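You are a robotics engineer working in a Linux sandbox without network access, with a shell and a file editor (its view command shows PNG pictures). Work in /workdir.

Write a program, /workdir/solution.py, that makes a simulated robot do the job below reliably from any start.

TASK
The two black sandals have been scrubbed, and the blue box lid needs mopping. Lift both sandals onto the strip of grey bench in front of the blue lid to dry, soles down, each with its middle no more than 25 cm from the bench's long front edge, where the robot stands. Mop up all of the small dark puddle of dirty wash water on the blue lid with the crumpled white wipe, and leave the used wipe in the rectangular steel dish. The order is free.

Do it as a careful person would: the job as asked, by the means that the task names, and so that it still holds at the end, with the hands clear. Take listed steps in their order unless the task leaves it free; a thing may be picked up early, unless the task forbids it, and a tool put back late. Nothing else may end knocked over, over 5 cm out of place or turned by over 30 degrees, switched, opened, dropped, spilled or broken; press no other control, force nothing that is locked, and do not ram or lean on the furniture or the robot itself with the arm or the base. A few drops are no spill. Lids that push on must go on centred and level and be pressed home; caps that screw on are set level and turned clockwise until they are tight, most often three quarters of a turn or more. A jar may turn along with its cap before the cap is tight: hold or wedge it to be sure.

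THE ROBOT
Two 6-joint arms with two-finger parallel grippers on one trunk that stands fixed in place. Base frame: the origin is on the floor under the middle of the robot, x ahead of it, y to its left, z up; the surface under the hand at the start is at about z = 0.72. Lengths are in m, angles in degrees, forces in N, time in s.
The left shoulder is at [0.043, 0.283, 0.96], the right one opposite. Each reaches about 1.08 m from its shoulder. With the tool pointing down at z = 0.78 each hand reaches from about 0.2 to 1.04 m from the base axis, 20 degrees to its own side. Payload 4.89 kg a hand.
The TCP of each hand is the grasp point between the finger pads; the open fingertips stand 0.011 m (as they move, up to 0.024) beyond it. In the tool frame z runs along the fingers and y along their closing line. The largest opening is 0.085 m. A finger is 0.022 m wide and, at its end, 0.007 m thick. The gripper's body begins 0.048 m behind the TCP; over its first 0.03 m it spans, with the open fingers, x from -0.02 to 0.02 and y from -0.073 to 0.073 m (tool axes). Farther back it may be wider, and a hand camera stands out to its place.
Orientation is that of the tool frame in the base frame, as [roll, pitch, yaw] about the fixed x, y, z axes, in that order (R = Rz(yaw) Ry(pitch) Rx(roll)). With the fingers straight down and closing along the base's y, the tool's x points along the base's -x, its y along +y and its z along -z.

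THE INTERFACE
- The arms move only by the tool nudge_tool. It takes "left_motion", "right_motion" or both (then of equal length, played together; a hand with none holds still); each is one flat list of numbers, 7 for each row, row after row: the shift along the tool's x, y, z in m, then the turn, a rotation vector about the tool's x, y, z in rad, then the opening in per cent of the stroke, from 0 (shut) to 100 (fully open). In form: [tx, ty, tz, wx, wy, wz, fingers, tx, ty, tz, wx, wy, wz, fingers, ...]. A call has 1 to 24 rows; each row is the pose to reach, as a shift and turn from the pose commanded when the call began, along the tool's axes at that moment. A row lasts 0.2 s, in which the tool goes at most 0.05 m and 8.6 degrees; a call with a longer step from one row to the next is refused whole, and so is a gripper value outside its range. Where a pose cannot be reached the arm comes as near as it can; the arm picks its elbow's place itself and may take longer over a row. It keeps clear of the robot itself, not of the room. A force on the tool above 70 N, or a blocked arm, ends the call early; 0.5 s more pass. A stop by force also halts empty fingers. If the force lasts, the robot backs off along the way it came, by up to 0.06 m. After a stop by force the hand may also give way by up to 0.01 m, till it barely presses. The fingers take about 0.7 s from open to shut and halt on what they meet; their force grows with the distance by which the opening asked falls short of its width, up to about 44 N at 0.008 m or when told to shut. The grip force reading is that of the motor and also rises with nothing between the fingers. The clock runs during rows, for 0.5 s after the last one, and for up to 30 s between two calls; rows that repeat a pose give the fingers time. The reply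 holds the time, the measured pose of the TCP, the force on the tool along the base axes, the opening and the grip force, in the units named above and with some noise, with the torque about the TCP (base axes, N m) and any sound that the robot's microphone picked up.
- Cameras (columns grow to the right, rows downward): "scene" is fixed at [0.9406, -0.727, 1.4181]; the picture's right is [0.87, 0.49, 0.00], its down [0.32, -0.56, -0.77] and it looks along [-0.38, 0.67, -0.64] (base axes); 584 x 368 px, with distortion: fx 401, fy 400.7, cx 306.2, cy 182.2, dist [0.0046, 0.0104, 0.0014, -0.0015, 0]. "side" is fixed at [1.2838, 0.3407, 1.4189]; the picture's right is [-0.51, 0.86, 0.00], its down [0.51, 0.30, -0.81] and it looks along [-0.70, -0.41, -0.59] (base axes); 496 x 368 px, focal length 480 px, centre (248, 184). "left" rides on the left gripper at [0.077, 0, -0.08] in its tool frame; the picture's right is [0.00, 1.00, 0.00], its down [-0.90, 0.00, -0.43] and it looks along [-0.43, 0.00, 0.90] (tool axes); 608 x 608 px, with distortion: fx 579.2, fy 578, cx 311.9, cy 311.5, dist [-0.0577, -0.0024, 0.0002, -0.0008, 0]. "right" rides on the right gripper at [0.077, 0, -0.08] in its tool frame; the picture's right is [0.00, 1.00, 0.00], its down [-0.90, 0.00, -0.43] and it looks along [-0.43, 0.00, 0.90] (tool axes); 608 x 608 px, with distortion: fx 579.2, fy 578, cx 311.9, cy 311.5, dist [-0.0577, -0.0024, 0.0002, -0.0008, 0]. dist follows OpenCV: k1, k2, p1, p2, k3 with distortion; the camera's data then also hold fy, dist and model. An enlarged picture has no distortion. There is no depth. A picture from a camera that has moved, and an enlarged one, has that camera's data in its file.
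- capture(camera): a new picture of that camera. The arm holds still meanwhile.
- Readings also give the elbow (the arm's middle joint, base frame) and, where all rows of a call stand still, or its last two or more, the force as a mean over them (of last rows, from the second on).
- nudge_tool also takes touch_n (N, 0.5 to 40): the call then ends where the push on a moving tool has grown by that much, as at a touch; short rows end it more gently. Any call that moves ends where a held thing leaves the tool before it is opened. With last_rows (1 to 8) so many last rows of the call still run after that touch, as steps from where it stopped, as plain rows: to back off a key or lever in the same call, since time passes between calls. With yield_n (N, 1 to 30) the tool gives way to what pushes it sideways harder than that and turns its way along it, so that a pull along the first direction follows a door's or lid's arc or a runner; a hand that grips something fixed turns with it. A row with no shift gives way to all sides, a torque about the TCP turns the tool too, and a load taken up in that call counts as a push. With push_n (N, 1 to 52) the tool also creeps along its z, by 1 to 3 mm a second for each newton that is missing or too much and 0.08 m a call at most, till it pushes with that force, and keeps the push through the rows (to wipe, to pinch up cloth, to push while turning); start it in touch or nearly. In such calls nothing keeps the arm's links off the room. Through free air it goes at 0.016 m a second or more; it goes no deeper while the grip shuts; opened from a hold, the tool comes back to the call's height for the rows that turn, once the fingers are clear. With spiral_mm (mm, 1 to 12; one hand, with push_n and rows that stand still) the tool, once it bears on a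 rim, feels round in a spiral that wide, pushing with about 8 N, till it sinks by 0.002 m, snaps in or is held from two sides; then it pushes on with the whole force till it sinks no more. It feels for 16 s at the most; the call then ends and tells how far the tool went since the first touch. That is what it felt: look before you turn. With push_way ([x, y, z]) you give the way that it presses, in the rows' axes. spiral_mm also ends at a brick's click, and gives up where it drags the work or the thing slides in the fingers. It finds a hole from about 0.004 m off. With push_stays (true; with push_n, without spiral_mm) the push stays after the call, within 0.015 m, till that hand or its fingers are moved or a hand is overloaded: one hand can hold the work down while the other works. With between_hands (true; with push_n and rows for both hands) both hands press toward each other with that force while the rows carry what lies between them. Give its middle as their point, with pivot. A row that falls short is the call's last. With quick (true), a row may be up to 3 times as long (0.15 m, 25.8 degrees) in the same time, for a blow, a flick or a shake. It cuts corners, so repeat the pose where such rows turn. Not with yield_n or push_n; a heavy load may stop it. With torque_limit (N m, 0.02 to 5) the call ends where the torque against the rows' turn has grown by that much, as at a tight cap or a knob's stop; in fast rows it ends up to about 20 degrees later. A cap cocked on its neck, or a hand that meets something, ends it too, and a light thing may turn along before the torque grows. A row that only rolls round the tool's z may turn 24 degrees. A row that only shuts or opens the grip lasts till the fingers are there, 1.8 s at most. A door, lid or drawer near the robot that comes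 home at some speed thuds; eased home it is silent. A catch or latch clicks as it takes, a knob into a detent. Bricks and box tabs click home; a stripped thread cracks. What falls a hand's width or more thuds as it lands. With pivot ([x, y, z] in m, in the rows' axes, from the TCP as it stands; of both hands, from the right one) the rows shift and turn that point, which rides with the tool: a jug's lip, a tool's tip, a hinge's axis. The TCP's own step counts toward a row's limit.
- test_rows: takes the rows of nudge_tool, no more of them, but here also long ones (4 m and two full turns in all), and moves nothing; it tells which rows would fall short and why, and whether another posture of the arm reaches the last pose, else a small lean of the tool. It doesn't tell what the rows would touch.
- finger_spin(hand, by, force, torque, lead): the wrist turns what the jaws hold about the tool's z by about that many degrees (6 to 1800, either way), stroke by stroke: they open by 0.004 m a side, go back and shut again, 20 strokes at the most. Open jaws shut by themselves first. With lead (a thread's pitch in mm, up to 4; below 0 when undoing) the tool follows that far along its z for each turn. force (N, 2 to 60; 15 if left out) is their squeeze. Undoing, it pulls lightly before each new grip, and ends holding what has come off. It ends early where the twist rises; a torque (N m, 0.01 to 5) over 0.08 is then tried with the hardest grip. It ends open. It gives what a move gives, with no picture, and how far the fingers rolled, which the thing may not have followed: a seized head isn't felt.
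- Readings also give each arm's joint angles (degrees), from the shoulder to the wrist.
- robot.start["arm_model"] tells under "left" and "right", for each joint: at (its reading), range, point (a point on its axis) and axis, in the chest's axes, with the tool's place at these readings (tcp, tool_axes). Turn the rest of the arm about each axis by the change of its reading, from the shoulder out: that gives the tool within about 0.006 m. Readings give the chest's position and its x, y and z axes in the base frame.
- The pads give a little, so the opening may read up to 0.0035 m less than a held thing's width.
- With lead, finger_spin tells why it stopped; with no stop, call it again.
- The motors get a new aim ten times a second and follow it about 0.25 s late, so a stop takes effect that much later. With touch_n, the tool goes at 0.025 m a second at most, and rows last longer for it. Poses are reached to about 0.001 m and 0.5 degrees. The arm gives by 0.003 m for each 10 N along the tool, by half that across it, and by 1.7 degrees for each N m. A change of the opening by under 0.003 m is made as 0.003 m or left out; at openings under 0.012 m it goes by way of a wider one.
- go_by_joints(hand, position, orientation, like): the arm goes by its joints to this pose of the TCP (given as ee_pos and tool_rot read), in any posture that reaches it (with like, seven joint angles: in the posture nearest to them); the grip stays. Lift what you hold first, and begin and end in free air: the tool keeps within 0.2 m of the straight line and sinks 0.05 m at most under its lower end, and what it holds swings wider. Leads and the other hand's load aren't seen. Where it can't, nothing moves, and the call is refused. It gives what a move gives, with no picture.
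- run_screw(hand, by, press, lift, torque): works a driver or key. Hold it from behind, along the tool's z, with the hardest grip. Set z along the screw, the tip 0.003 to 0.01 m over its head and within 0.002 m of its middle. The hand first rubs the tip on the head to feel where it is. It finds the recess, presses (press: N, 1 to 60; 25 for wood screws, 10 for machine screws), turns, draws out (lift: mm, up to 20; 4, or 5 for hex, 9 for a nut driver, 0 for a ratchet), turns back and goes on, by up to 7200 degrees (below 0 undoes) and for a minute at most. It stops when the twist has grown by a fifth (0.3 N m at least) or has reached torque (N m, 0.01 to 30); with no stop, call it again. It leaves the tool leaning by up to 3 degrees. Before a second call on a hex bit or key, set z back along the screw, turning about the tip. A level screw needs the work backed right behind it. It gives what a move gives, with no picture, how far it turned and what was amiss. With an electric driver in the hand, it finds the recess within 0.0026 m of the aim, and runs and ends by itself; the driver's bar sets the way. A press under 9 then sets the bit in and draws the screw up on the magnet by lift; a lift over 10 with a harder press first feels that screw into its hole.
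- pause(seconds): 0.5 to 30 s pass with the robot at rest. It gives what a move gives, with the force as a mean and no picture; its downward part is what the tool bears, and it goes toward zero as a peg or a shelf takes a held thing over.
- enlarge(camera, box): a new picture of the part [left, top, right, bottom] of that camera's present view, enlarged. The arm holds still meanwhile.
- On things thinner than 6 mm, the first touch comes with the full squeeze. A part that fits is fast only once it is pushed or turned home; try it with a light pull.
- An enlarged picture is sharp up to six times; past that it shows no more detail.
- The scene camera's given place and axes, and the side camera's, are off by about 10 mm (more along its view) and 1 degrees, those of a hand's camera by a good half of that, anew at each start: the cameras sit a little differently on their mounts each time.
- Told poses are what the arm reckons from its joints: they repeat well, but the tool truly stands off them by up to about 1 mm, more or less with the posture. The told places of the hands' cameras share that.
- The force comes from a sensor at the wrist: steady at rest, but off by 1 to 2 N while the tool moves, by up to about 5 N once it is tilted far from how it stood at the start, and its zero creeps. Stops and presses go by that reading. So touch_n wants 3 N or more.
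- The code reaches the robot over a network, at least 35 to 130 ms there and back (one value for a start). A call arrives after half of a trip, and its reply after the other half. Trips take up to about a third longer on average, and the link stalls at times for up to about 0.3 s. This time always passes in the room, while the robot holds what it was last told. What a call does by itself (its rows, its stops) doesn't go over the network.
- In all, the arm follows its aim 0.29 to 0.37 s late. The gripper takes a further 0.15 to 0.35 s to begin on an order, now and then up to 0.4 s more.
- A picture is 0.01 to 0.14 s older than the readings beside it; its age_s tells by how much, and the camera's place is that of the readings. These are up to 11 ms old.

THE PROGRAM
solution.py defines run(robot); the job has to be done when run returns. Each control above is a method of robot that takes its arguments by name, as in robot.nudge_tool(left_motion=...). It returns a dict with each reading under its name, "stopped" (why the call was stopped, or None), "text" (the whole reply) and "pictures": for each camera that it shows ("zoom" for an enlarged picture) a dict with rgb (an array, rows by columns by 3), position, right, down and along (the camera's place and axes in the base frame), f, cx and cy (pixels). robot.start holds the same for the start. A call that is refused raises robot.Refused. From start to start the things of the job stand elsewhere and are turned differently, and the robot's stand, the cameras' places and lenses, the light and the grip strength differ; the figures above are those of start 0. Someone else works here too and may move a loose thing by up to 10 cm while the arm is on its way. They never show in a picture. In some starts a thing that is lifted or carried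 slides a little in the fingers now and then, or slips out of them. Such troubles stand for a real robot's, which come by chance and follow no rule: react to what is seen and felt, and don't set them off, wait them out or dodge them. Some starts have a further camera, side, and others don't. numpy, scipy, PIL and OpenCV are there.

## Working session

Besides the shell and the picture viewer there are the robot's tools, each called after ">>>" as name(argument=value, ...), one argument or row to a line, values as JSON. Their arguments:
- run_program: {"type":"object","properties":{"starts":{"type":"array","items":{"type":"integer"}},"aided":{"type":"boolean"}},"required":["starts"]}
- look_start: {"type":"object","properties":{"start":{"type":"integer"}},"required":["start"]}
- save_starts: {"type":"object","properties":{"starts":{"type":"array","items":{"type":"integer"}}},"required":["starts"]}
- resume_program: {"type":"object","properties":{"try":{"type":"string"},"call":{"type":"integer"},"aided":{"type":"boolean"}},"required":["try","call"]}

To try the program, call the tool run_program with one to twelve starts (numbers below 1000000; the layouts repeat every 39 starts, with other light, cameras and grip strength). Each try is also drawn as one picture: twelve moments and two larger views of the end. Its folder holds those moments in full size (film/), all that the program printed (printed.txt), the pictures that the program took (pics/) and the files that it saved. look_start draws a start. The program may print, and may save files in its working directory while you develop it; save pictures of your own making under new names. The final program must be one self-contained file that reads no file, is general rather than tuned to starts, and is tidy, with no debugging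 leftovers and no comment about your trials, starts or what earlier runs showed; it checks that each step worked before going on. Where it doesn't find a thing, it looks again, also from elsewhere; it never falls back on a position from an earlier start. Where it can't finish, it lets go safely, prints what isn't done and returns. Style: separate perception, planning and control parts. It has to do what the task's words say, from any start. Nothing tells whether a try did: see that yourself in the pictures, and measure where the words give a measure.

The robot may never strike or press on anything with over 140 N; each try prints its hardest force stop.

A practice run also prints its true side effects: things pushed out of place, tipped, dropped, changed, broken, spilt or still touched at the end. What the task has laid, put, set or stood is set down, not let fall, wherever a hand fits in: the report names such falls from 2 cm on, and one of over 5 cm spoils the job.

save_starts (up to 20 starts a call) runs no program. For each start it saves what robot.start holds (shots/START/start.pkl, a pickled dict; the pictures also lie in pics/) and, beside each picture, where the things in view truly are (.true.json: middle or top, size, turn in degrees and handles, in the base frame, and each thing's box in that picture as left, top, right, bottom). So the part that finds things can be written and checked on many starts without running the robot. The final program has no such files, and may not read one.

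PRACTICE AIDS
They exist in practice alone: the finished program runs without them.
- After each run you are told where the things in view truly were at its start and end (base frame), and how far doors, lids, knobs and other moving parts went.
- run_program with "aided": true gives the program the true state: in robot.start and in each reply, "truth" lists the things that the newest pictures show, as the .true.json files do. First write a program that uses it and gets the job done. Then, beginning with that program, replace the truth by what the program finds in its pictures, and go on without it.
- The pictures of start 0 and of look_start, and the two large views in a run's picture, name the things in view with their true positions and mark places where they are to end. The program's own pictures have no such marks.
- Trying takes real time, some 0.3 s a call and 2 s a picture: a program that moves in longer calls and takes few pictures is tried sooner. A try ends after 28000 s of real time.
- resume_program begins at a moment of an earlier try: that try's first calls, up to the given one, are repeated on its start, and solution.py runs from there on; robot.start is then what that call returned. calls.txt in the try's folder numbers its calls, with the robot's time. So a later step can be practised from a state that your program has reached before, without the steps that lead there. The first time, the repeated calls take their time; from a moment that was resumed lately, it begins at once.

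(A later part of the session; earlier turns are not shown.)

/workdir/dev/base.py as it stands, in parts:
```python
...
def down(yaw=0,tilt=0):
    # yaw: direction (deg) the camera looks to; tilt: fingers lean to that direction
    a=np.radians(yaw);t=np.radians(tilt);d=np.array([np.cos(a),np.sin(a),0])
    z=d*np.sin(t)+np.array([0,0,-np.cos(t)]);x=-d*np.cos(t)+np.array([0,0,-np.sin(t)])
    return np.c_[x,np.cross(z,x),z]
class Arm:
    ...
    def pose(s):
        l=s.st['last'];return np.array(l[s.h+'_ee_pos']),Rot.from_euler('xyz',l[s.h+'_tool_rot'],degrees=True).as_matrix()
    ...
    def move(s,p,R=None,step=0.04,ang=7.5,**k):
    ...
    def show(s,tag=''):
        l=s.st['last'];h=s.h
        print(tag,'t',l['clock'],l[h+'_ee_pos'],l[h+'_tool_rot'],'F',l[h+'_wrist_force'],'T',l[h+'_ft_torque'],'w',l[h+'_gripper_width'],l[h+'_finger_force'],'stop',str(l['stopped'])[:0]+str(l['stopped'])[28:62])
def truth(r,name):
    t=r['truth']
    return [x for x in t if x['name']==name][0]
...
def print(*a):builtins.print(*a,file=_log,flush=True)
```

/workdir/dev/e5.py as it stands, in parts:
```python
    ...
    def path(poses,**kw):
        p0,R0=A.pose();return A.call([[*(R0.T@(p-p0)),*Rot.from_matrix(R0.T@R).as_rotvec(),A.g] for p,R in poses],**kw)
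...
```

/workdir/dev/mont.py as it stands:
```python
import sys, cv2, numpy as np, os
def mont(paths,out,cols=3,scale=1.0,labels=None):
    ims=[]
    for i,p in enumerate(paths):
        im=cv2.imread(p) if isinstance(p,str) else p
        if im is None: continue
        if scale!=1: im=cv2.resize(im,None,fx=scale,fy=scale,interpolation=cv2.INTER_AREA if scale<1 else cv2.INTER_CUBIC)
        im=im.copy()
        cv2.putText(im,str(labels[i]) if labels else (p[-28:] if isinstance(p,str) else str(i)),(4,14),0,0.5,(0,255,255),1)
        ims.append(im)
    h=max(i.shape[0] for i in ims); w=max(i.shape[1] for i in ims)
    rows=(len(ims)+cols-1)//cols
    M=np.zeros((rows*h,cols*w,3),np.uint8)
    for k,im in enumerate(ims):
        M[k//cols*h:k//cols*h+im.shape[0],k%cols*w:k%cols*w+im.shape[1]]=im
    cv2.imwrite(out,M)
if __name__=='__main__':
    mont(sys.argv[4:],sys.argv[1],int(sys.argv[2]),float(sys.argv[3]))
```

>>> run_program(
  starts=[0],
  aided=true,
)

```text
start 0: the program ran to its end; ended at 52 s after 33 calls; force stops 0; side effects: none; picture: runs/009_start0/film.png
truly, at the start (base frame, m): black right sandal middle [0.716, 0.209, 0.76], turned 136.0 degrees; bench front top [0.378, 0.12, 0.72], turned -90.0 degrees; black left sandal middle [0.901, -0.095, 0.76], turned 173.0 degrees; white wipe middle [0.759, -0.385, 0.731], its own corners [[0.755, -0.305, 0.727], [0.687, -0.45, 0.722], [0.801, -0.483, 0.72], [0.78, -0.311, 0.725]], 61% lying open; steel dish for used swabs middle [0.364, -0.24, 0.729], turned 131.0 degrees; steel pump dish middle [0.93, 0.192, 0.815], slid to -0.0 (shut 0.0, open 0.006); steel pump collar middle [0.93, 0.192, 0.768], turned -81.0 degrees; pale blue toothbrush middle [0.72, 0.4, 0.727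], turned 0.0 degrees; cotton swab middle [0.868, 0.339, 0.747], turned -74.0 degrees; cotton swab middle [0.867, 0.334, 0.741], turned -66.0 degrees; cotton swab middle [0.865, 0.345, 0.743], turned -99.0 degrees; cotton swab middle [0.87, 0.344, 0.743], turned -99.0 degrees; cotton swab middle [0.871, 0.336, 0.741], turned -66.0 degrees; cotton swab middle [0.871, 0.33, 0.735], turned -51.0 degrees; cotton swab middle [0.876, 0.347, 0.746], turned -99.0 degrees; cotton swab middle [0.875, 0.34, 0.741], turned -66.0 degrees
truly, at the end (base frame, m): black right sandal middle [0.716, 0.209, 0.76], turned 136.0 degrees; bench front top [0.378, 0.12, 0.72], turned -90.0 degrees; black left sandal middle [0.901, -0.095, 0.76], turned 173.0 degrees; white wipe middle [0.356, -0.241, 0.742], its own corners [[0.342, -0.165, 0.745], [0.297, -0.3, 0.735], [0.414, -0.322, 0.73], [0.368, -0.172, 0.742]], 46% lying open; steel dish for used swabs middle [0.364, -0.24, 0.729], turned 131.0 degrees; pale blue toothbrush middle [0.72, 0.4, 0.727], turned 0.0 degrees; steel pump dish middle [0.93, 0.192, 0.815], slid to -0.0 (shut 0.0, open 0.006); steel pump collar middle [0.93, 0.192, 0.768], turned -81.0 degrees; clear swab tub middle [0.885, 0.342, 0.755], turned -90.0 degrees; glass pump bottle middle [0.93, 0.192, 0.76], turned -81.0 degrees; white bowl middle [0.918, 0.08, 0.75], turned -90.0 degrees; yellow hand brush middle [0.44, 0.5, 0.732], turned -90.0 degrees
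truly, parts that move: steel pump dish slides from 0 (shut) to 6 (open) mm: -0 at the start, -0 to -0 on the way, -0 at the end
```

```bash
cd /workdir && cat runs/009_start0/log.txt; ls runs/009_start0/pics/*.png; python3 dev/mont.py view/a.png 4 0.7 $(ls runs/009_start0/pics/*.png | grep -v 000_)
```

```text
puddle [0.6842 0.0302 0.72  ]
{'centre': [0.759, -0.385, 0.731], 'corners': [[0.791, -0.33, 0.724], [0.755, -0.305, 0.727], [0.687, -0.45, 0.722], [0.801, -0.483, 0.72]], 'top_z': 0.75, 'lies_open': 0.61}
above t 9.3 [0.7592, -0.3847, 0.7452] [179.9, 0.0, -90.0] F [0.1, -0.3, 0.9] T [0.04, 0.0, 0.0] w 0.0592 0.0 stop 
touch t 10.7 [0.7595, -0.3848, 0.7407] [179.9, 0.0, -90.0] F [-0.4, 0.6, 2.0] T [-0.06, -0.02, 0.0] w 0.0592 0.5 stop ): the force on the tool changed b
shut t 20.1 [0.7595, -0.3848, 0.7456] [-179.8, -0.1, -90.0] F [-1.3, 0.6, 4.5] T [-0.04, 0.0, 0.0] w 0.002 30.7 stop 
up t 22.2 [0.759, -0.3849, 0.8632] [179.7, 0.1, -90.1] F [-0.2, 0.0, -0.2] T [0.01, -0.02, -0.01] w 0.002 30.8 stop 
{'centre': [0.758, -0.386, 0.85], 'corners': [[0.818, -0.459, 0.84], [0.769, -0.32, 0.851], [0.738, -0.317, 0.852], [0.729, -0.456, 0.845]], 'top_z': 0.872, 'lies_open': 0.39}
over t 25.3 [0.6829, 0.0304, 0.86] [-179.8, 0.2, -90.1] F [0.2, -0.3, 0.2] T [0.06, 0.0, -0.02] w 0.002 30.2 stop 
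{'centre': [0.682, 0.03, 0.847], 'corners': [[0.742, -0.044, 0.837], [0.693, 0.095, 0.848], [0.662, 0.099, 0.848], [0.653, -0.041, 0.841]], 'top_z': 0.869, 'lies_open': 0.39}
low t 27.1 [0.6848, 0.0294, 0.7645] [-179.9, -0.1, -89.8] F [-0.4, 0.7, 0.5] T [-0.1, -0.05, 0.0] w 0.002 31.1 stop 
{'centre': [0.684, 0.028, 0.752], 'corners': [[0.745, -0.045, 0.742], [0.695, 0.094, 0.752], [0.663, 0.097, 0.752], [0.655, -0.042, 0.746]], 'top_z': 0.773, 'lies_open': 0.39}
touch t 28.9 [0.6842, 0.03, 0.7457] [-179.9, -0.1, -89.8] F [-0.4, 0.5, 1.6] T [-0.07, -0.04, 0.0] w 0.002 30.5 stop ): the force on the tool changed b
{'centre': [0.684, 0.029, 0.733], 'corners': [[0.748, -0.037, 0.72], [0.692, 0.095, 0.734], [0.66, 0.096, 0.734], [0.654, -0.04, 0.724]], 'top_z': 0.755, 'lies_open': 0.38}
rub t 38.5 [0.6855, 0.0114, 0.7457] [-179.7, 0.4, -89.8] F [2.7, 0.9, 5.2] T [-0.06, 0.05, -0.02] w 0.002 31.4 stop 
{'centre': [0.685, 0.011, 0.733], 'corners': [[0.75, -0.055, 0.72], [0.693, 0.076, 0.734], [0.661, 0.078, 0.734], [0.655, -0.059, 0.724]], 'top_z': 0.755, 'lies_open': 0.39}
{'centre': [0.683, 0.029, 0.843], 'corners': [[0.744, -0.044, 0.832], [0.694, 0.094, 0.844], [0.658, 0.089, 0.847], [0.65, -0.04, 0.836]], 'top_z': 0.866, 'lies_open': 0.38}
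{'centre': [0.362, -0.239, 0.847], 'corners': [[0.423, -0.312, 0.836], [0.373, -0.174, 0.848], [0.338, -0.179, 0.85], [0.329, -0.307, 0.84]], 'top_z': 0.869, 'lies_open': 0.38}
dish t 46.2 [0.3642, -0.2396, 0.7647] [-179.9, 0.0, -89.8] F [-0.1, 0.0, 0.4] T [0.01, 0.03, -0.01] w 0.002 31.1 stop 
{'centre': [0.364, -0.241, 0.752], 'corners': [[0.425, -0.313, 0.743], [0.375, -0.175, 0.753], [0.339, -0.181, 0.755], [0.331, -0.309, 0.742]], 'top_z': 0.774, 'lies_open': 0.39}
{'centre': [0.356, -0.241, 0.742], 'corners': [[0.368, -0.172, 0.742], [0.342, -0.165, 0.745], [0.297, -0.3, 0.735], [0.414, -0.322, 0.73]], 'top_z': 0.764, 'lies_open': 0.46} {'name': 'steel dish for used swabs', 'centre': [0.364, -0.24, 0.729], 'size': [0.13, 0.09, 0.018], 'yaw': 131.0, 'tilt': 0, 'foot_top_z': [0.72, 0.738]}
runs/009_start0/pics/000_left.png
runs/009_start0/pics/000_right.png
runs/009_start0/pics/000_scene.png
runs/009_start0/pics/000_side.png
runs/009_start0/pics/005_right.png
runs/009_start0/pics/008_right.png
runs/009_start0/pics/011_right.png
runs/009_start0/pics/013_right.png
runs/009_start0/pics/014_scene.png
runs/009_start0/pics/016_left.png
runs/009_start0/pics/018_left.png
runs/009_start0/pics/021_left.png
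runs/009_start0/pics/023_left.png
runs/009_start0/pics/027_left.png
runs/009_start0/pics/029_left.png
runs/009_start0/pics/031_left.png
runs/009_start0/pics/032_scene.png
runs/009_start0/pics/034_scene.png
runs/009_start0/pics/038_right.png
```

View /workdir/view/a.png

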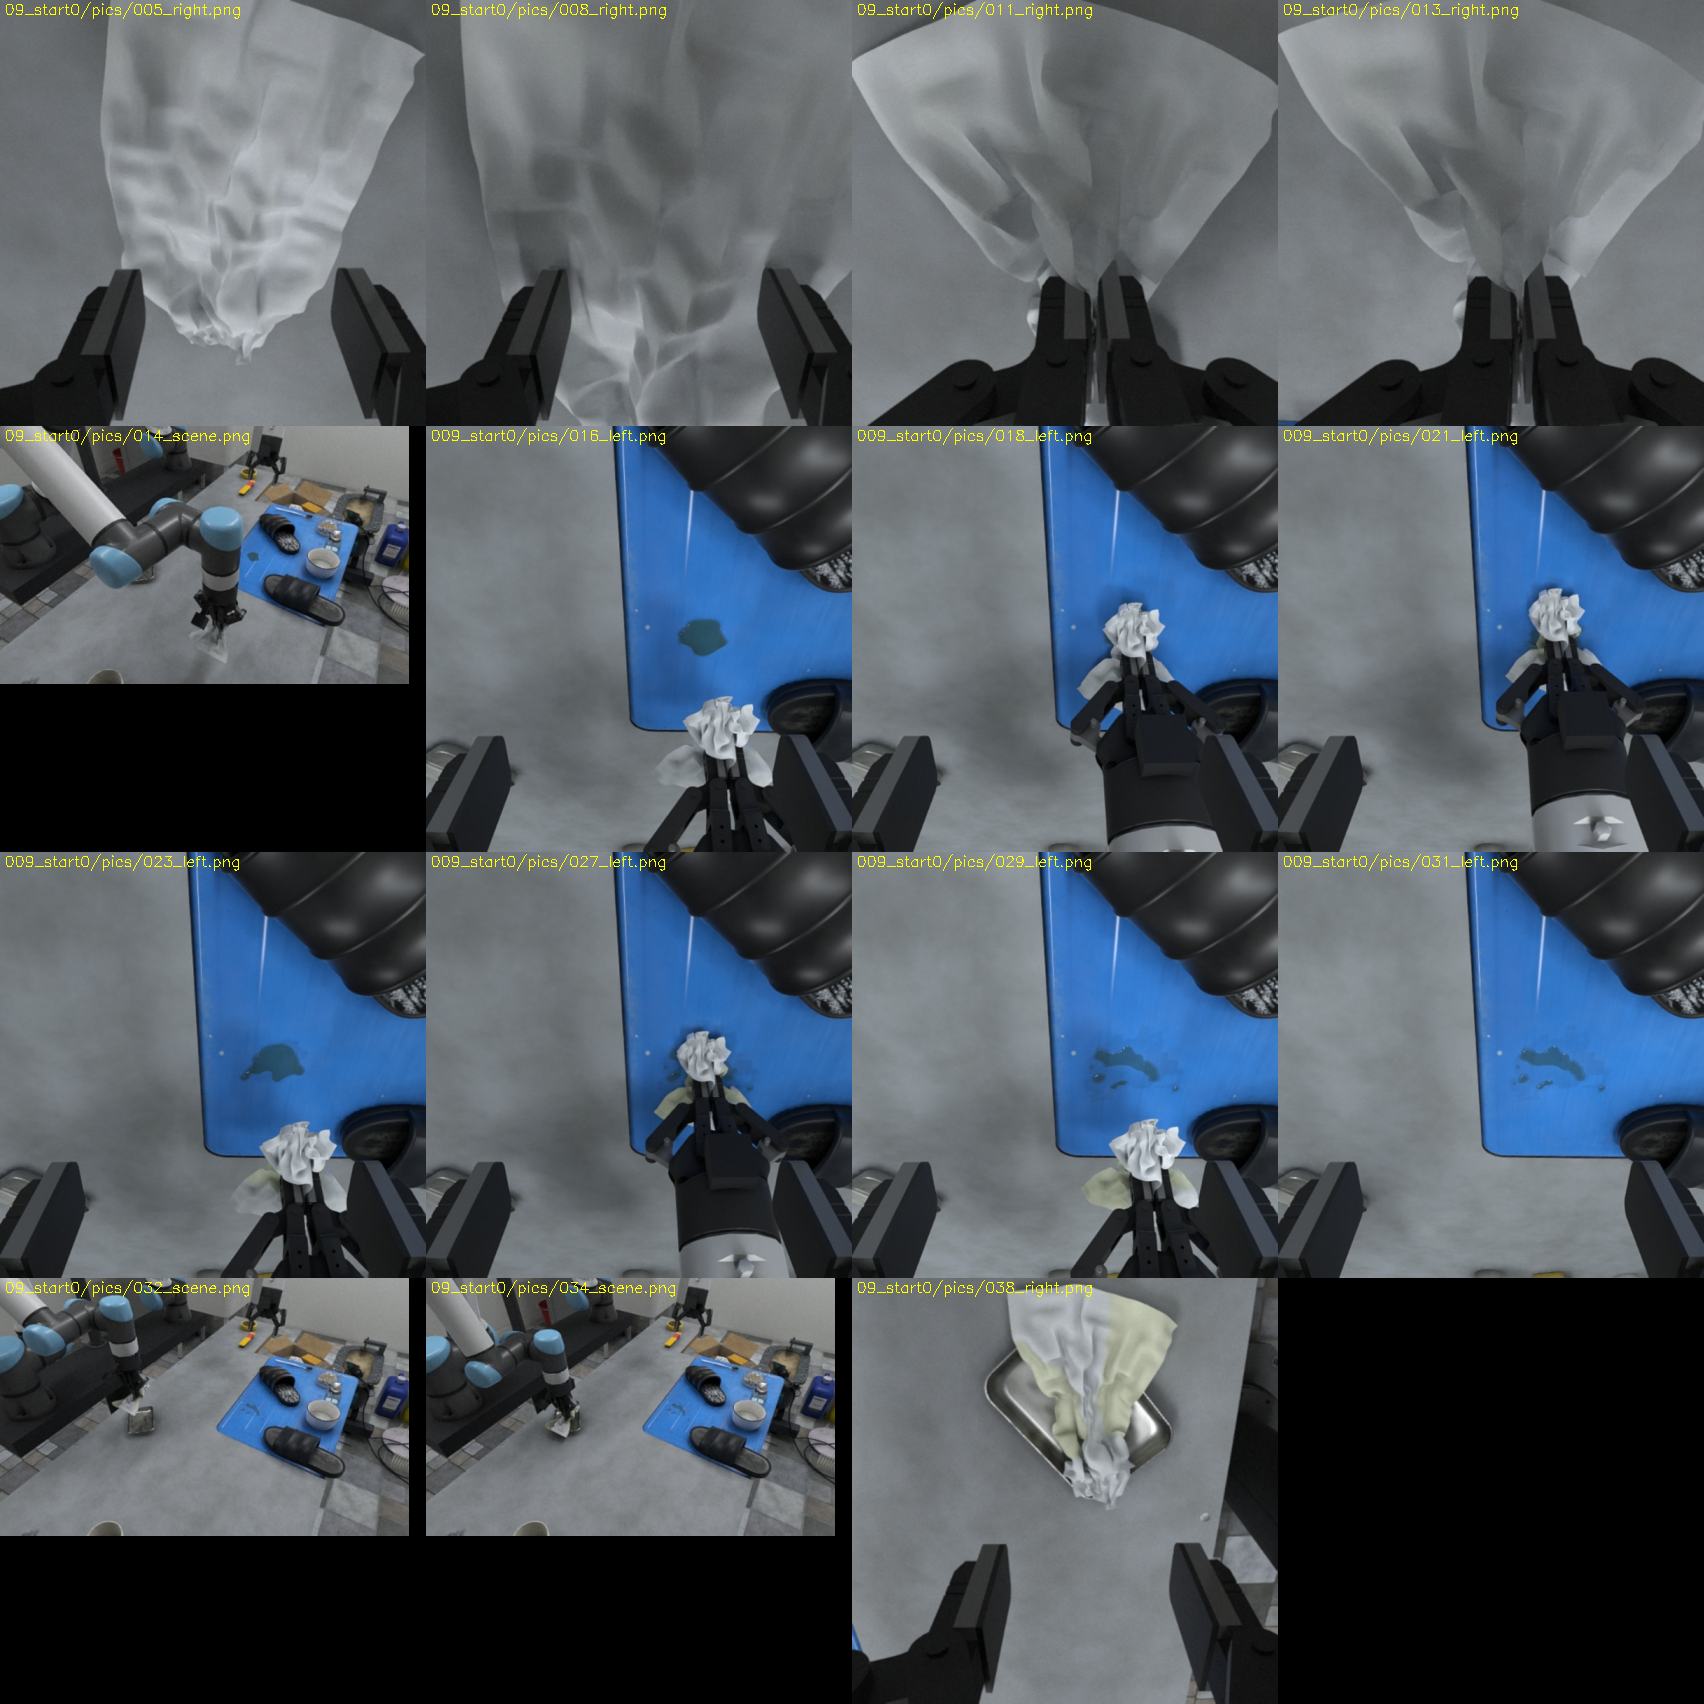

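```bash
cd /workdir && python3 -c "
import cv2,sys
sys.path.insert(0,'dev')
from mont import mont
ims=[cv2.imread('runs/009_start0/pics/%s_left.png'%n)[220:400,300:500] for n in('016','023','029','031')]
mont(ims,'view/a.png',2,3.5)
"; cat runs/009_start0/printed.txt | head; cat runs/009_start0/calls.txt | cut -c1-200 | head -50
```

```text
1 3.4 s nudge_tool
2 4.9 s nudge_tool
3 8.1 s nudge_tool
4 8.2 s capture
5 9.3 s nudge_tool
6 10.7 s nudge_tool
7 10.7 s capture
8 20.1 s nudge_tool
9 20.1 s capture
10 22.2 s nudge_tool
11 22.3 s capture
12 22.3 s capture
13 25.3 s nudge_tool
14 25.3 s capture
15 27.1 s nudge_tool
16 27.1 s capture
17 28.9 s nudge_tool
18 29.0 s capture
19 30.9 s nudge_tool
20 31.0 s capture
21 32.9 s nudge_tool
22 38.5 s nudge_tool
23 38.5 s capture
24 40.4 s nudge_tool
25 40.5 s capture
26 43.4 s nudge_tool
27 43.5 s capture
28 43.5 s capture
29 46.2 s nudge_tool
30 46.3 s capture
31 48.6 s nudge_tool
32 51.5 s nudge_tool
33 51.6 s capture
```

View /workdir/view/a.png

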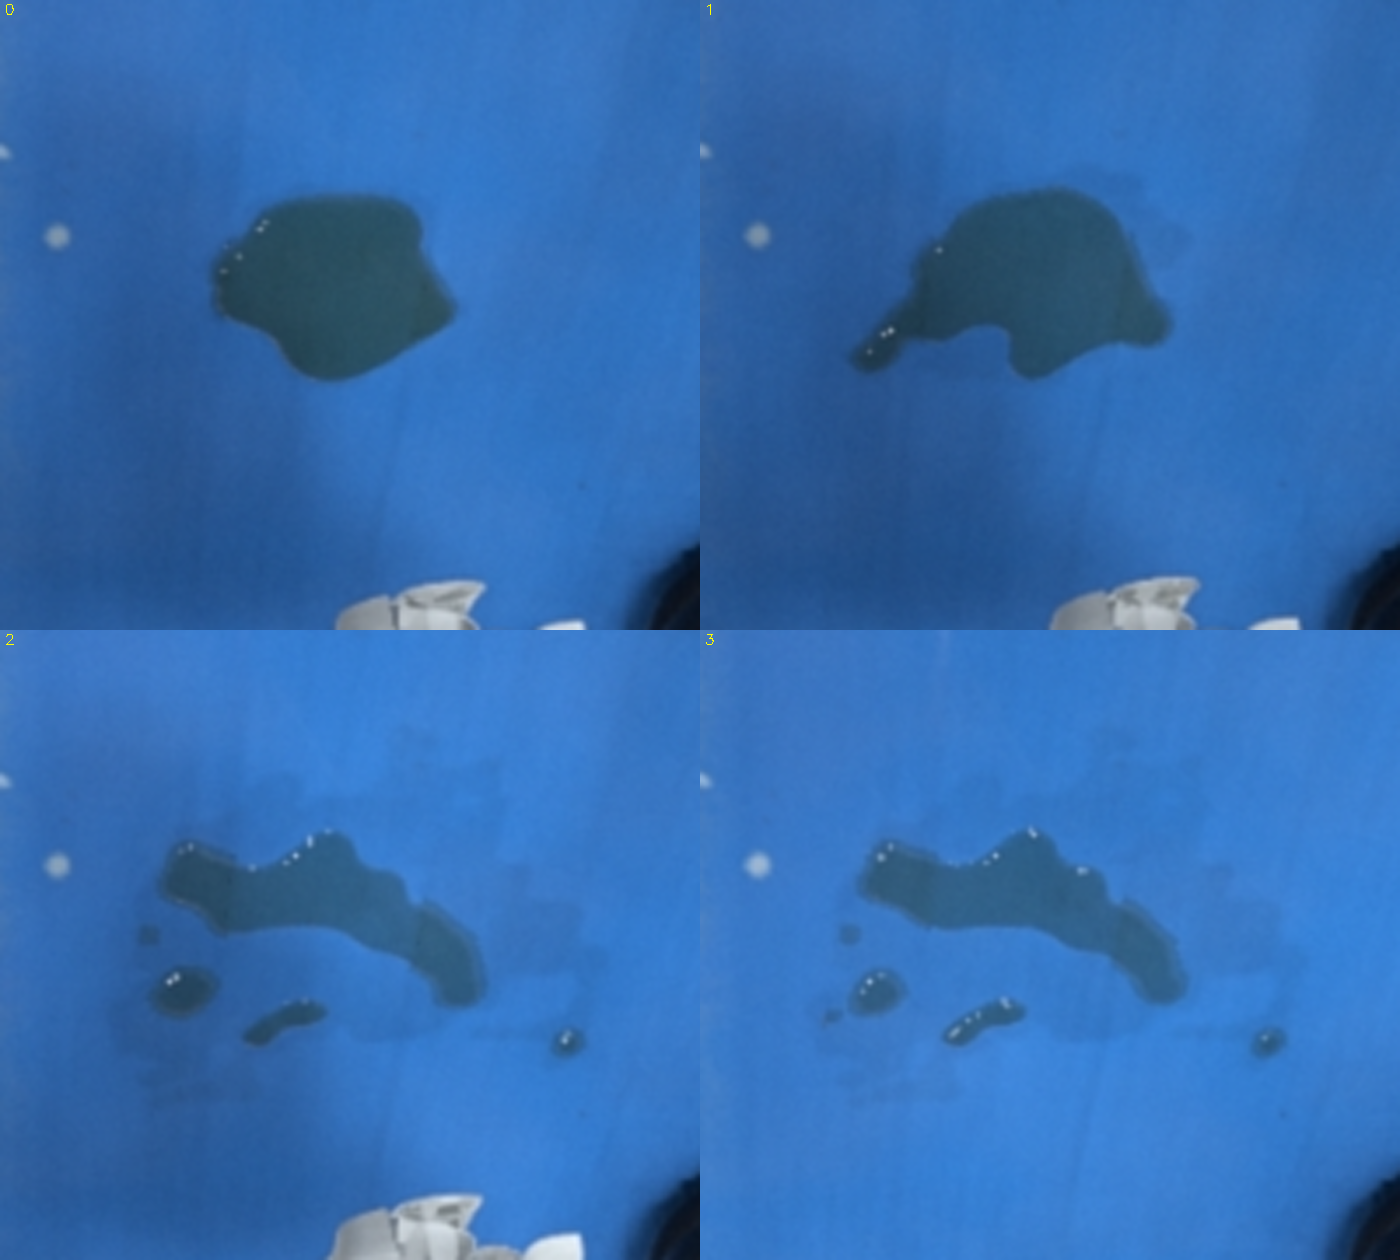

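View /workdir/runs/009_start0/film.png

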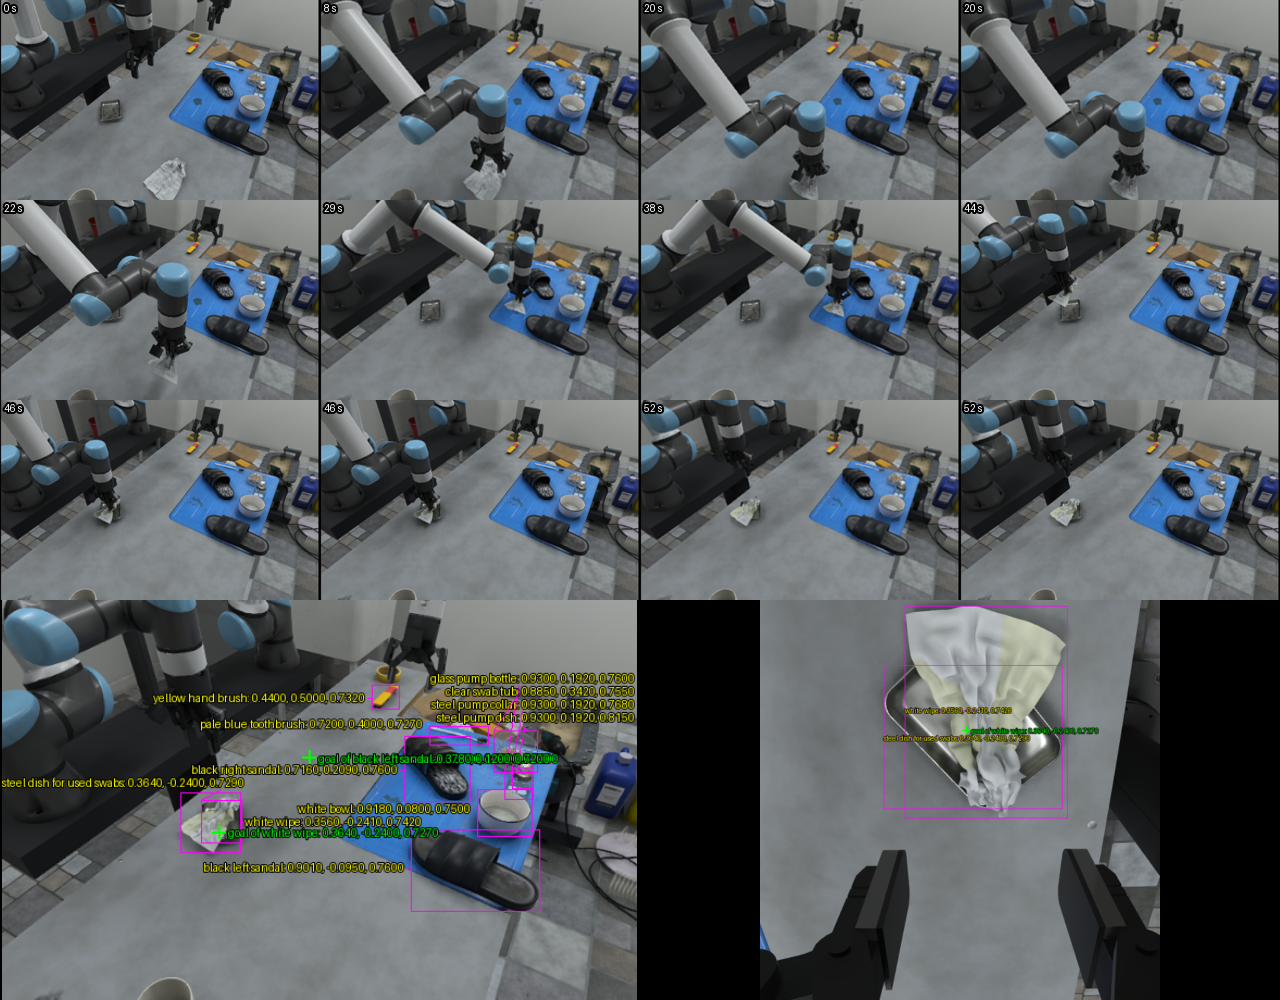

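```bash
cd /workdir && cat > dev/e8.py <<'EOF'
def run(robot):
    st={'last':robot.start}
    A=Arm(robot,'right',st);B=Arm(robot,'left',st);Z=np.array([0,0,1.]);A.g=0
    def T():
        t=truth(st['last'],'white wipe');return {a:t[a] for a in t if a not in('box','name','corners')}
    P=np.array([0.6842,0.0302,0.72]);R=down(90,0)
    H=np.array([.55,-.25,.86])
    A.move(H,R)
    B.move([.66,.13,.90],down(-90,0))
    def look():
        p=A.pose()[0];A.move([p[0],p[1],.80],R);A.move(H,R);robot.capture(camera='left');robot.capture(camera='right');print(T())
    robot.capture(camera='left')
    # stroke: fan leads
    for dx,y0,y1,sp in[(-.02,.10,-.03,.004),(.02,.10,-.03,.004),(0,.10,-.03,.004),(-.035,.10,-.03,.004),(.035,.10,-.03,.004),(0.01,-.06,.08,.004),(-0.01,-.06,.08,.004)]:
        B.move([.66,.25,.98],down(-90,0))
        A.move(P+[dx,y0,.08],R);A.move(P+[dx,y0,.027],R,step=.02)
        A.move(P+[dx,y1,.027],R,step=sp);A.show('end')
        p=A.pose()[0];A.move([p[0],p[1],.80],R);A.move(H,R)
        B.move([.66,.13,.90],down(-90,0))
        look()
EOF
cat dev/base.py dev/e8.py > solution.py
```

```text
(no output)
```

>>> resume_program(
  try="009_start0",
  call=13,
  aided=true,
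)

```text
start 0: the program ran to its end; ended at 189 s after 87 calls; force stops 0; side effects: wipe is still touched; picture: runs/010_start0/film.png
truly, at the start (base frame, m): black right sandal middle [0.716, 0.209, 0.76], turned 136.0 degrees; bench front top [0.378, 0.12, 0.72], turned -90.0 degrees; black left sandal middle [0.901, -0.095, 0.76], turned 173.0 degrees; white wipe middle [0.759, -0.385, 0.731], its own corners [[0.755, -0.305, 0.727], [0.687, -0.45, 0.722], [0.801, -0.483, 0.72], [0.78, -0.311, 0.725]], 61% lying open; steel dish for used swabs middle [0.364, -0.24, 0.729], turned 131.0 degrees; steel pump dish middle [0.93, 0.192, 0.815], slid to -0.0 (shut 0.0, open 0.006); steel pump collar middle [0.93, 0.192, 0.768], turned -81.0 degrees; pale blue toothbrush middle [0.72, 0.4, 0.727], turned 0.0 degrees; cotton swab middle [0.868, 0.339, 0.747], turned -74.0 degrees; cotton swab middle [0.867, 0.334, 0.741], turned -66.0 degrees; cotton swab middle [0.865, 0.345, 0.743], turned -99.0 degrees; cotton swab middle [0.87, 0.344, 0.743], turned -99.0 degrees; cotton swab middle [0.871, 0.336, 0.741], turned -66.0 degrees; cotton swab middle [0.871, 0.33, 0.735], turned -51.0 degrees; cotton swab middle [0.876, 0.347, 0.746], turned -99.0 degrees; cotton swab middle [0.875, 0.34, 0.741], turned -66.0 degrees
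truly, at the end (base frame, m): black right sandal middle [0.716, 0.21, 0.76], turned 136.0 degrees; bench front top [0.378, 0.12, 0.72], turned -90.0 degrees; black left sandal middle [0.901, -0.095, 0.76], turned 173.0 degrees; white wipe middle [0.547, -0.254, 0.852], its own corners [[0.521, -0.193, 0.879], [0.499, -0.308, 0.827], [0.608, -0.318, 0.825], [0.543, -0.21, 0.885]], 35% lying open; steel dish for used swabs middle [0.364, -0.24, 0.729], turned 131.0 degrees; steel pump dish middle [0.93, 0.192, 0.815], slid to -0.0 (shut 0.0, open 0.006); steel pump collar middle [0.93, 0.192, 0.768], turned -81.0 degrees; white bowl middle [0.918, 0.08, 0.75], turned -90.0 degrees; glass pump bottle middle [0.93, 0.192, 0.76], turned -81.0 degrees; pale blue toothbrush middle [0.72, 0.4, 0.727], turned 0.0 degrees; clear swab tub middle [0.885, 0.342, 0.755], turned -90.0 degrees; cream brush cup middle [0.61, -0.62, 0.768], turned -90.0 degrees
truly, parts that move: steel pump dish slides from 0 (shut) to 6 (open) mm: -0 at the start, -0 to -0 on the way, -0 at the end
```

```bash
cd /workdir && cat runs/010_start0/log.txt; python3 dev/mont.py view/a.png 4 0.7 $(ls runs/010_start0/pics/*left.png | grep -v 000_ | tail -8) $(ls runs/010_start0/pics/*right.png | tail -4)
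```

```text
end t 42.8 [0.6646, -0.0, 0.7471] [-179.9, 0.1, -90.1] F [0.0, 0.5, -0.2] T [-0.04, 0.01, -0.01] w 0.002 30.9 stop 
{'centre': [0.549, -0.251, 0.848], 'top_z': 0.87, 'own_corners': [[0.534, -0.178, 0.85], [0.498, -0.308, 0.829], [0.609, -0.325, 0.837], [0.557, -0.191, 0.858]], 'lies_open': 0.38}
end t 66.1 [0.7046, 0.0002, 0.7468] [179.7, -0.1, -90.2] F [-0.4, 1.0, 0.5] T [-0.12, -0.04, -0.02] w 0.002 31.0 stop 
{'centre': [0.548, -0.253, 0.851], 'top_z': 0.88, 'own_corners': [[0.526, -0.187, 0.873], [0.498, -0.307, 0.827], [0.61, -0.324, 0.835], [0.549, -0.201, 0.88]], 'lies_open': 0.37}
end t 89.2 [0.6843, -0.0003, 0.7471] [-179.9, 0.0, -89.9] F [0.0, 0.5, 0.0] T [-0.04, 0.0, -0.02] w 0.002 31.0 stop 
{'centre': [0.548, -0.253, 0.851], 'top_z': 0.88, 'own_corners': [[0.525, -0.187, 0.873], [0.499, -0.308, 0.826], [0.611, -0.324, 0.835], [0.548, -0.202, 0.88]], 'lies_open': 0.37}
end t 110.2 [0.6498, -0.0005, 0.747] [-180.0, 0.0, -89.7] F [-0.1, 0.6, 0.2] T [-0.09, 0.0, -0.02] w 0.002 31.1 stop 
{'centre': [0.548, -0.253, 0.852], 'top_z': 0.88, 'own_corners': [[0.526, -0.187, 0.873], [0.498, -0.307, 0.827], [0.61, -0.325, 0.835], [0.549, -0.202, 0.88]], 'lies_open': 0.37}
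end t 133.4 [0.719, -0.0011, 0.7453] [179.8, -0.1, -90.1] F [-0.6, 2.8, 6.1] T [-0.04, -0.01, -0.01] w 0.002 30.2 stop 
{'centre': [0.547, -0.254, 0.852], 'top_z': 0.886, 'own_corners': [[0.521, -0.194, 0.88], [0.499, -0.307, 0.828], [0.608, -0.319, 0.825], [0.543, -0.211, 0.886]], 'lies_open': 0.35}
end t 156.4 [0.6938, 0.1108, 0.7472] [179.9, -0.1, -89.6] F [-0.3, 0.0, -0.1] T [0.0, -0.08, -0.01] w 0.002 30.7 stop 
{'centre': [0.547, -0.255, 0.852], 'top_z': 0.886, 'own_corners': [[0.521, -0.194, 0.88], [0.499, -0.308, 0.827], [0.608, -0.319, 0.825], [0.543, -0.211, 0.886]], 'lies_open': 0.35}
end t 179.9 [0.6744, 0.1103, 0.7474] [179.7, 0.3, -89.8] F [-0.3, -0.6, -0.3] T [0.09, -0.06, -0.02] w 0.002 30.8 stop 
{'centre': [0.546, -0.254, 0.852], 'top_z': 0.885, 'own_corners': [[0.52, -0.194, 0.879], [0.499, -0.308, 0.827], [0.608, -0.318, 0.825], [0.543, -0.21, 0.885]], 'lies_open': 0.35}
```

View /workdir/view/a.png

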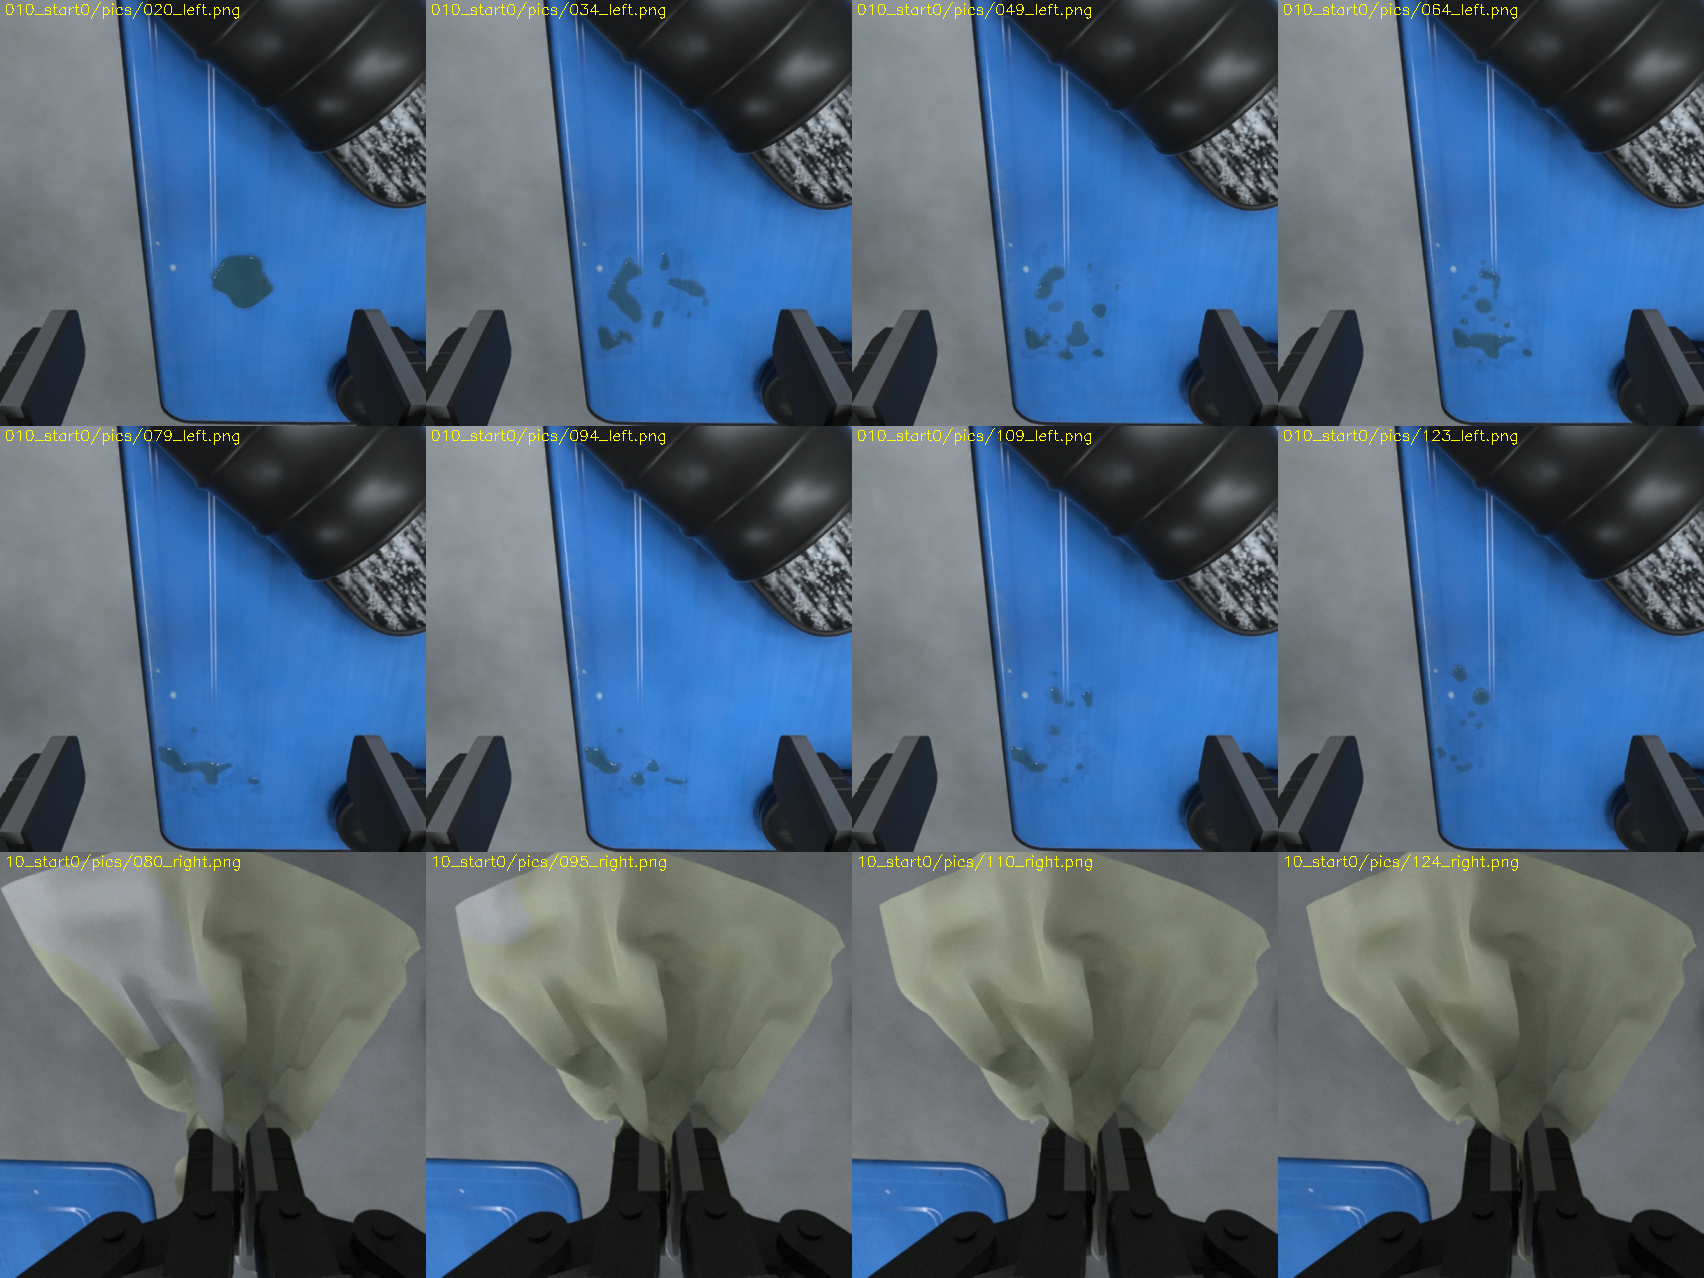

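```bash
cd /workdir && cat > dev/e9.py <<'EOF'
def ray(pic,uv):
    K=np.array([[pic['f'],0,pic['cx']],[0,pic.get('fy',pic['f']),pic['cy']],[0,0,1.]])
    n=cv2.undistortPoints(np.array(uv,float).reshape(-1,1,2),K,np.array(pic.get('dist',[0]*5),float)).reshape(-1,2)
    return n[:,:1]*np.array(pic['right'])+n[:,1:]*np.array(pic['down'])+np.array(pic['along'])
def run(robot):
    st={'last':robot.start}
    A=Arm(robot,'right',st);B=Arm(robot,'left',st);Z=np.array([0,0,1.]);A.g=0
    P=np.array([0.6842,0.0302,0.72]);R=down(90,0)
    H=np.array([.66,-.12,.84])
    A.move(H,R)
    B.move([.66,.23,.92],down(-90,10))
    def look():
        p=A.pose()[0];A.move([p[0],p[1],.80],R);A.move(H,R);robot.capture(camera='left');robot.capture(camera='right')
    robot.capture(camera='left')
    for dx,dy,h,t in[(0,0,.0265,10),(0,0,.0265,10),(0,0,.0265,25),(0,0.012,.0265,10),(0,-0.012,.0265,10),(0.012,0,.0265,10),(-0.012,0,.0265,10)]:
        A.move(P+[dx,dy,.06],R);A.move(P+[dx,dy,h],R,step=.01)
        st['last']=robot.pause(seconds=t);A.show('end')
        look()
EOF
cat dev/base.py dev/e9.py > solution.py
```

```text
(no output)
```

>>> resume_program(
  try="009_start0",
  call=13,
)

```text
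start 0: the program ran to its end; ended at 159 s after 52 calls; force stops 0; side effects: wipe is still touched; picture: runs/011_start0/film.png
truly, at the start (base frame, m): black right sandal middle [0.716, 0.209, 0.76], turned 136.0 degrees; bench front top [0.378, 0.12, 0.72], turned -90.0 degrees; black left sandal middle [0.901, -0.095, 0.76], turned 173.0 degrees; white wipe middle [0.759, -0.385, 0.731], its own corners [[0.755, -0.305, 0.727], [0.687, -0.45, 0.722], [0.801, -0.483, 0.72], [0.78, -0.311, 0.725]], 61% lying open; steel dish for used swabs middle [0.364, -0.24, 0.729], turned 131.0 degrees; steel pump dish middle [0.93, 0.192, 0.815], slid to -0.0 (shut 0.0, open 0.006); steel pump collar middle [0.93, 0.192, 0.768], turned -81.0 degrees; pale blue toothbrush middle [0.72, 0.4, 0.727], turned 0.0 degrees; cotton swab middle [0.868, 0.339, 0.747], turned -74.0 degrees; cotton swab middle [0.867, 0.334, 0.741], turned -66.0 degrees; cotton swab middle [0.865, 0.345, 0.743], turned -99.0 degrees; cotton swab middle [0.87, 0.344, 0.743], turned -99.0 degrees; cotton swab middle [0.871, 0.336, 0.741], turned -66.0 degrees; cotton swab middle [0.871, 0.33, 0.735], turned -51.0 degrees; cotton swab middle [0.876, 0.347, 0.746], turned -99.0 degrees; cotton swab middle [0.875, 0.34, 0.741], turned -66.0 degrees
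truly, at the end (base frame, m): black right sandal middle [0.716, 0.209, 0.76], turned 136.0 degrees; bench front top [0.378, 0.12, 0.72], turned -90.0 degrees; black left sandal middle [0.901, -0.095, 0.76], turned 173.0 degrees; white wipe middle [0.66, -0.121, 0.827], its own corners [[0.644, -0.049, 0.827], [0.608, -0.178, 0.812], [0.721, -0.193, 0.815], [0.671, -0.056, 0.827]], 38% lying open; steel dish for used swabs middle [0.364, -0.24, 0.729], turned 131.0 degrees; pale blue toothbrush middle [0.72, 0.4, 0.727], turned 0.0 degrees; steel pump dish middle [0.93, 0.192, 0.815], slid to -0.0 (shut 0.0, open 0.006); steel pump collar middle [0.93, 0.192, 0.768], turned -81.0 degrees; clear swab tub middle [0.885, 0.342, 0.755], turned -90.0 degrees; glass pump bottle middle [0.93, 0.192, 0.76], turned -81.0 degrees; white bowl middle [0.918, 0.08, 0.75], turned -90.0 degrees; yellow hand brush middle [0.44, 0.5, 0.732], turned -90.0 degrees
truly, parts that move: steel pump dish slides from 0 (shut) to 6 (open) mm: -0 at the start, -0 to -0 on the way, -0 at the end
```

```bash
cd /workdir && cat runs/011_start0/log.txt; python3 -c "
import cv2,sys,glob
sys.path.insert(0,'dev')
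from mont import mont
L=sorted(glob.glob('runs/011_start0/pics/*left.png'))[-8:];R=sorted(glob.glob('runs/011_start0/pics/*right.png'))[-7:]
ims=[cv2.resize(cv2.imread(f)[300:520,240:460],None,fx=1.8,fy=1.8,interpolation=cv2.INTER_CUBIC) for f in L]+[cv2.resize(cv2.imread(f),(396,396)) for f in R[::2]]
mont(ims,'view/a.png',4,1)
"
```

```text
end t 41.8 [0.6842, 0.0302, 0.7467] [180.0, 0.2, -90.1] F [0.2, 0.4, 0.2] T [-0.05, 0.05, 0.01] w 0.002 31.3 stop 
end t 58.4 [0.6847, 0.0311, 0.7467] [-180.0, 0.1, -89.6] F [-0.3, 0.1, 0.6] T [-0.01, -0.05, 0.02] w 0.002 31.3 stop 
end t 90.2 [0.6842, 0.0299, 0.7464] [180.0, 0.1, -89.6] F [-0.1, 0.3, 0.9] T [-0.05, -0.02, 0.0] w 0.002 30.4 stop 
end t 106.9 [0.6842, 0.0425, 0.7468] [-180.0, 0.1, -90.1] F [-0.2, 0.3, 0.8] T [-0.06, -0.02, 0.0] w 0.002 30.6 stop 
end t 123.4 [0.6841, 0.0184, 0.7464] [179.8, -0.1, -90.0] F [-0.1, 0.4, 0.4] T [-0.04, -0.01, 0.02] w 0.002 31.1 stop 
end t 140.0 [0.6967, 0.0302, 0.7467] [-180.0, 0.0, -90.0] F [-0.4, -0.3, 0.6] T [0.03, -0.06, 0.0] w 0.002 30.4 stop 
end t 156.5 [0.6723, 0.0298, 0.7467] [-180.0, 0.0, -90.0] F [-0.3, -0.1, 0.2] T [0.02, -0.06, -0.01] w 0.002 30.8 stop 
```

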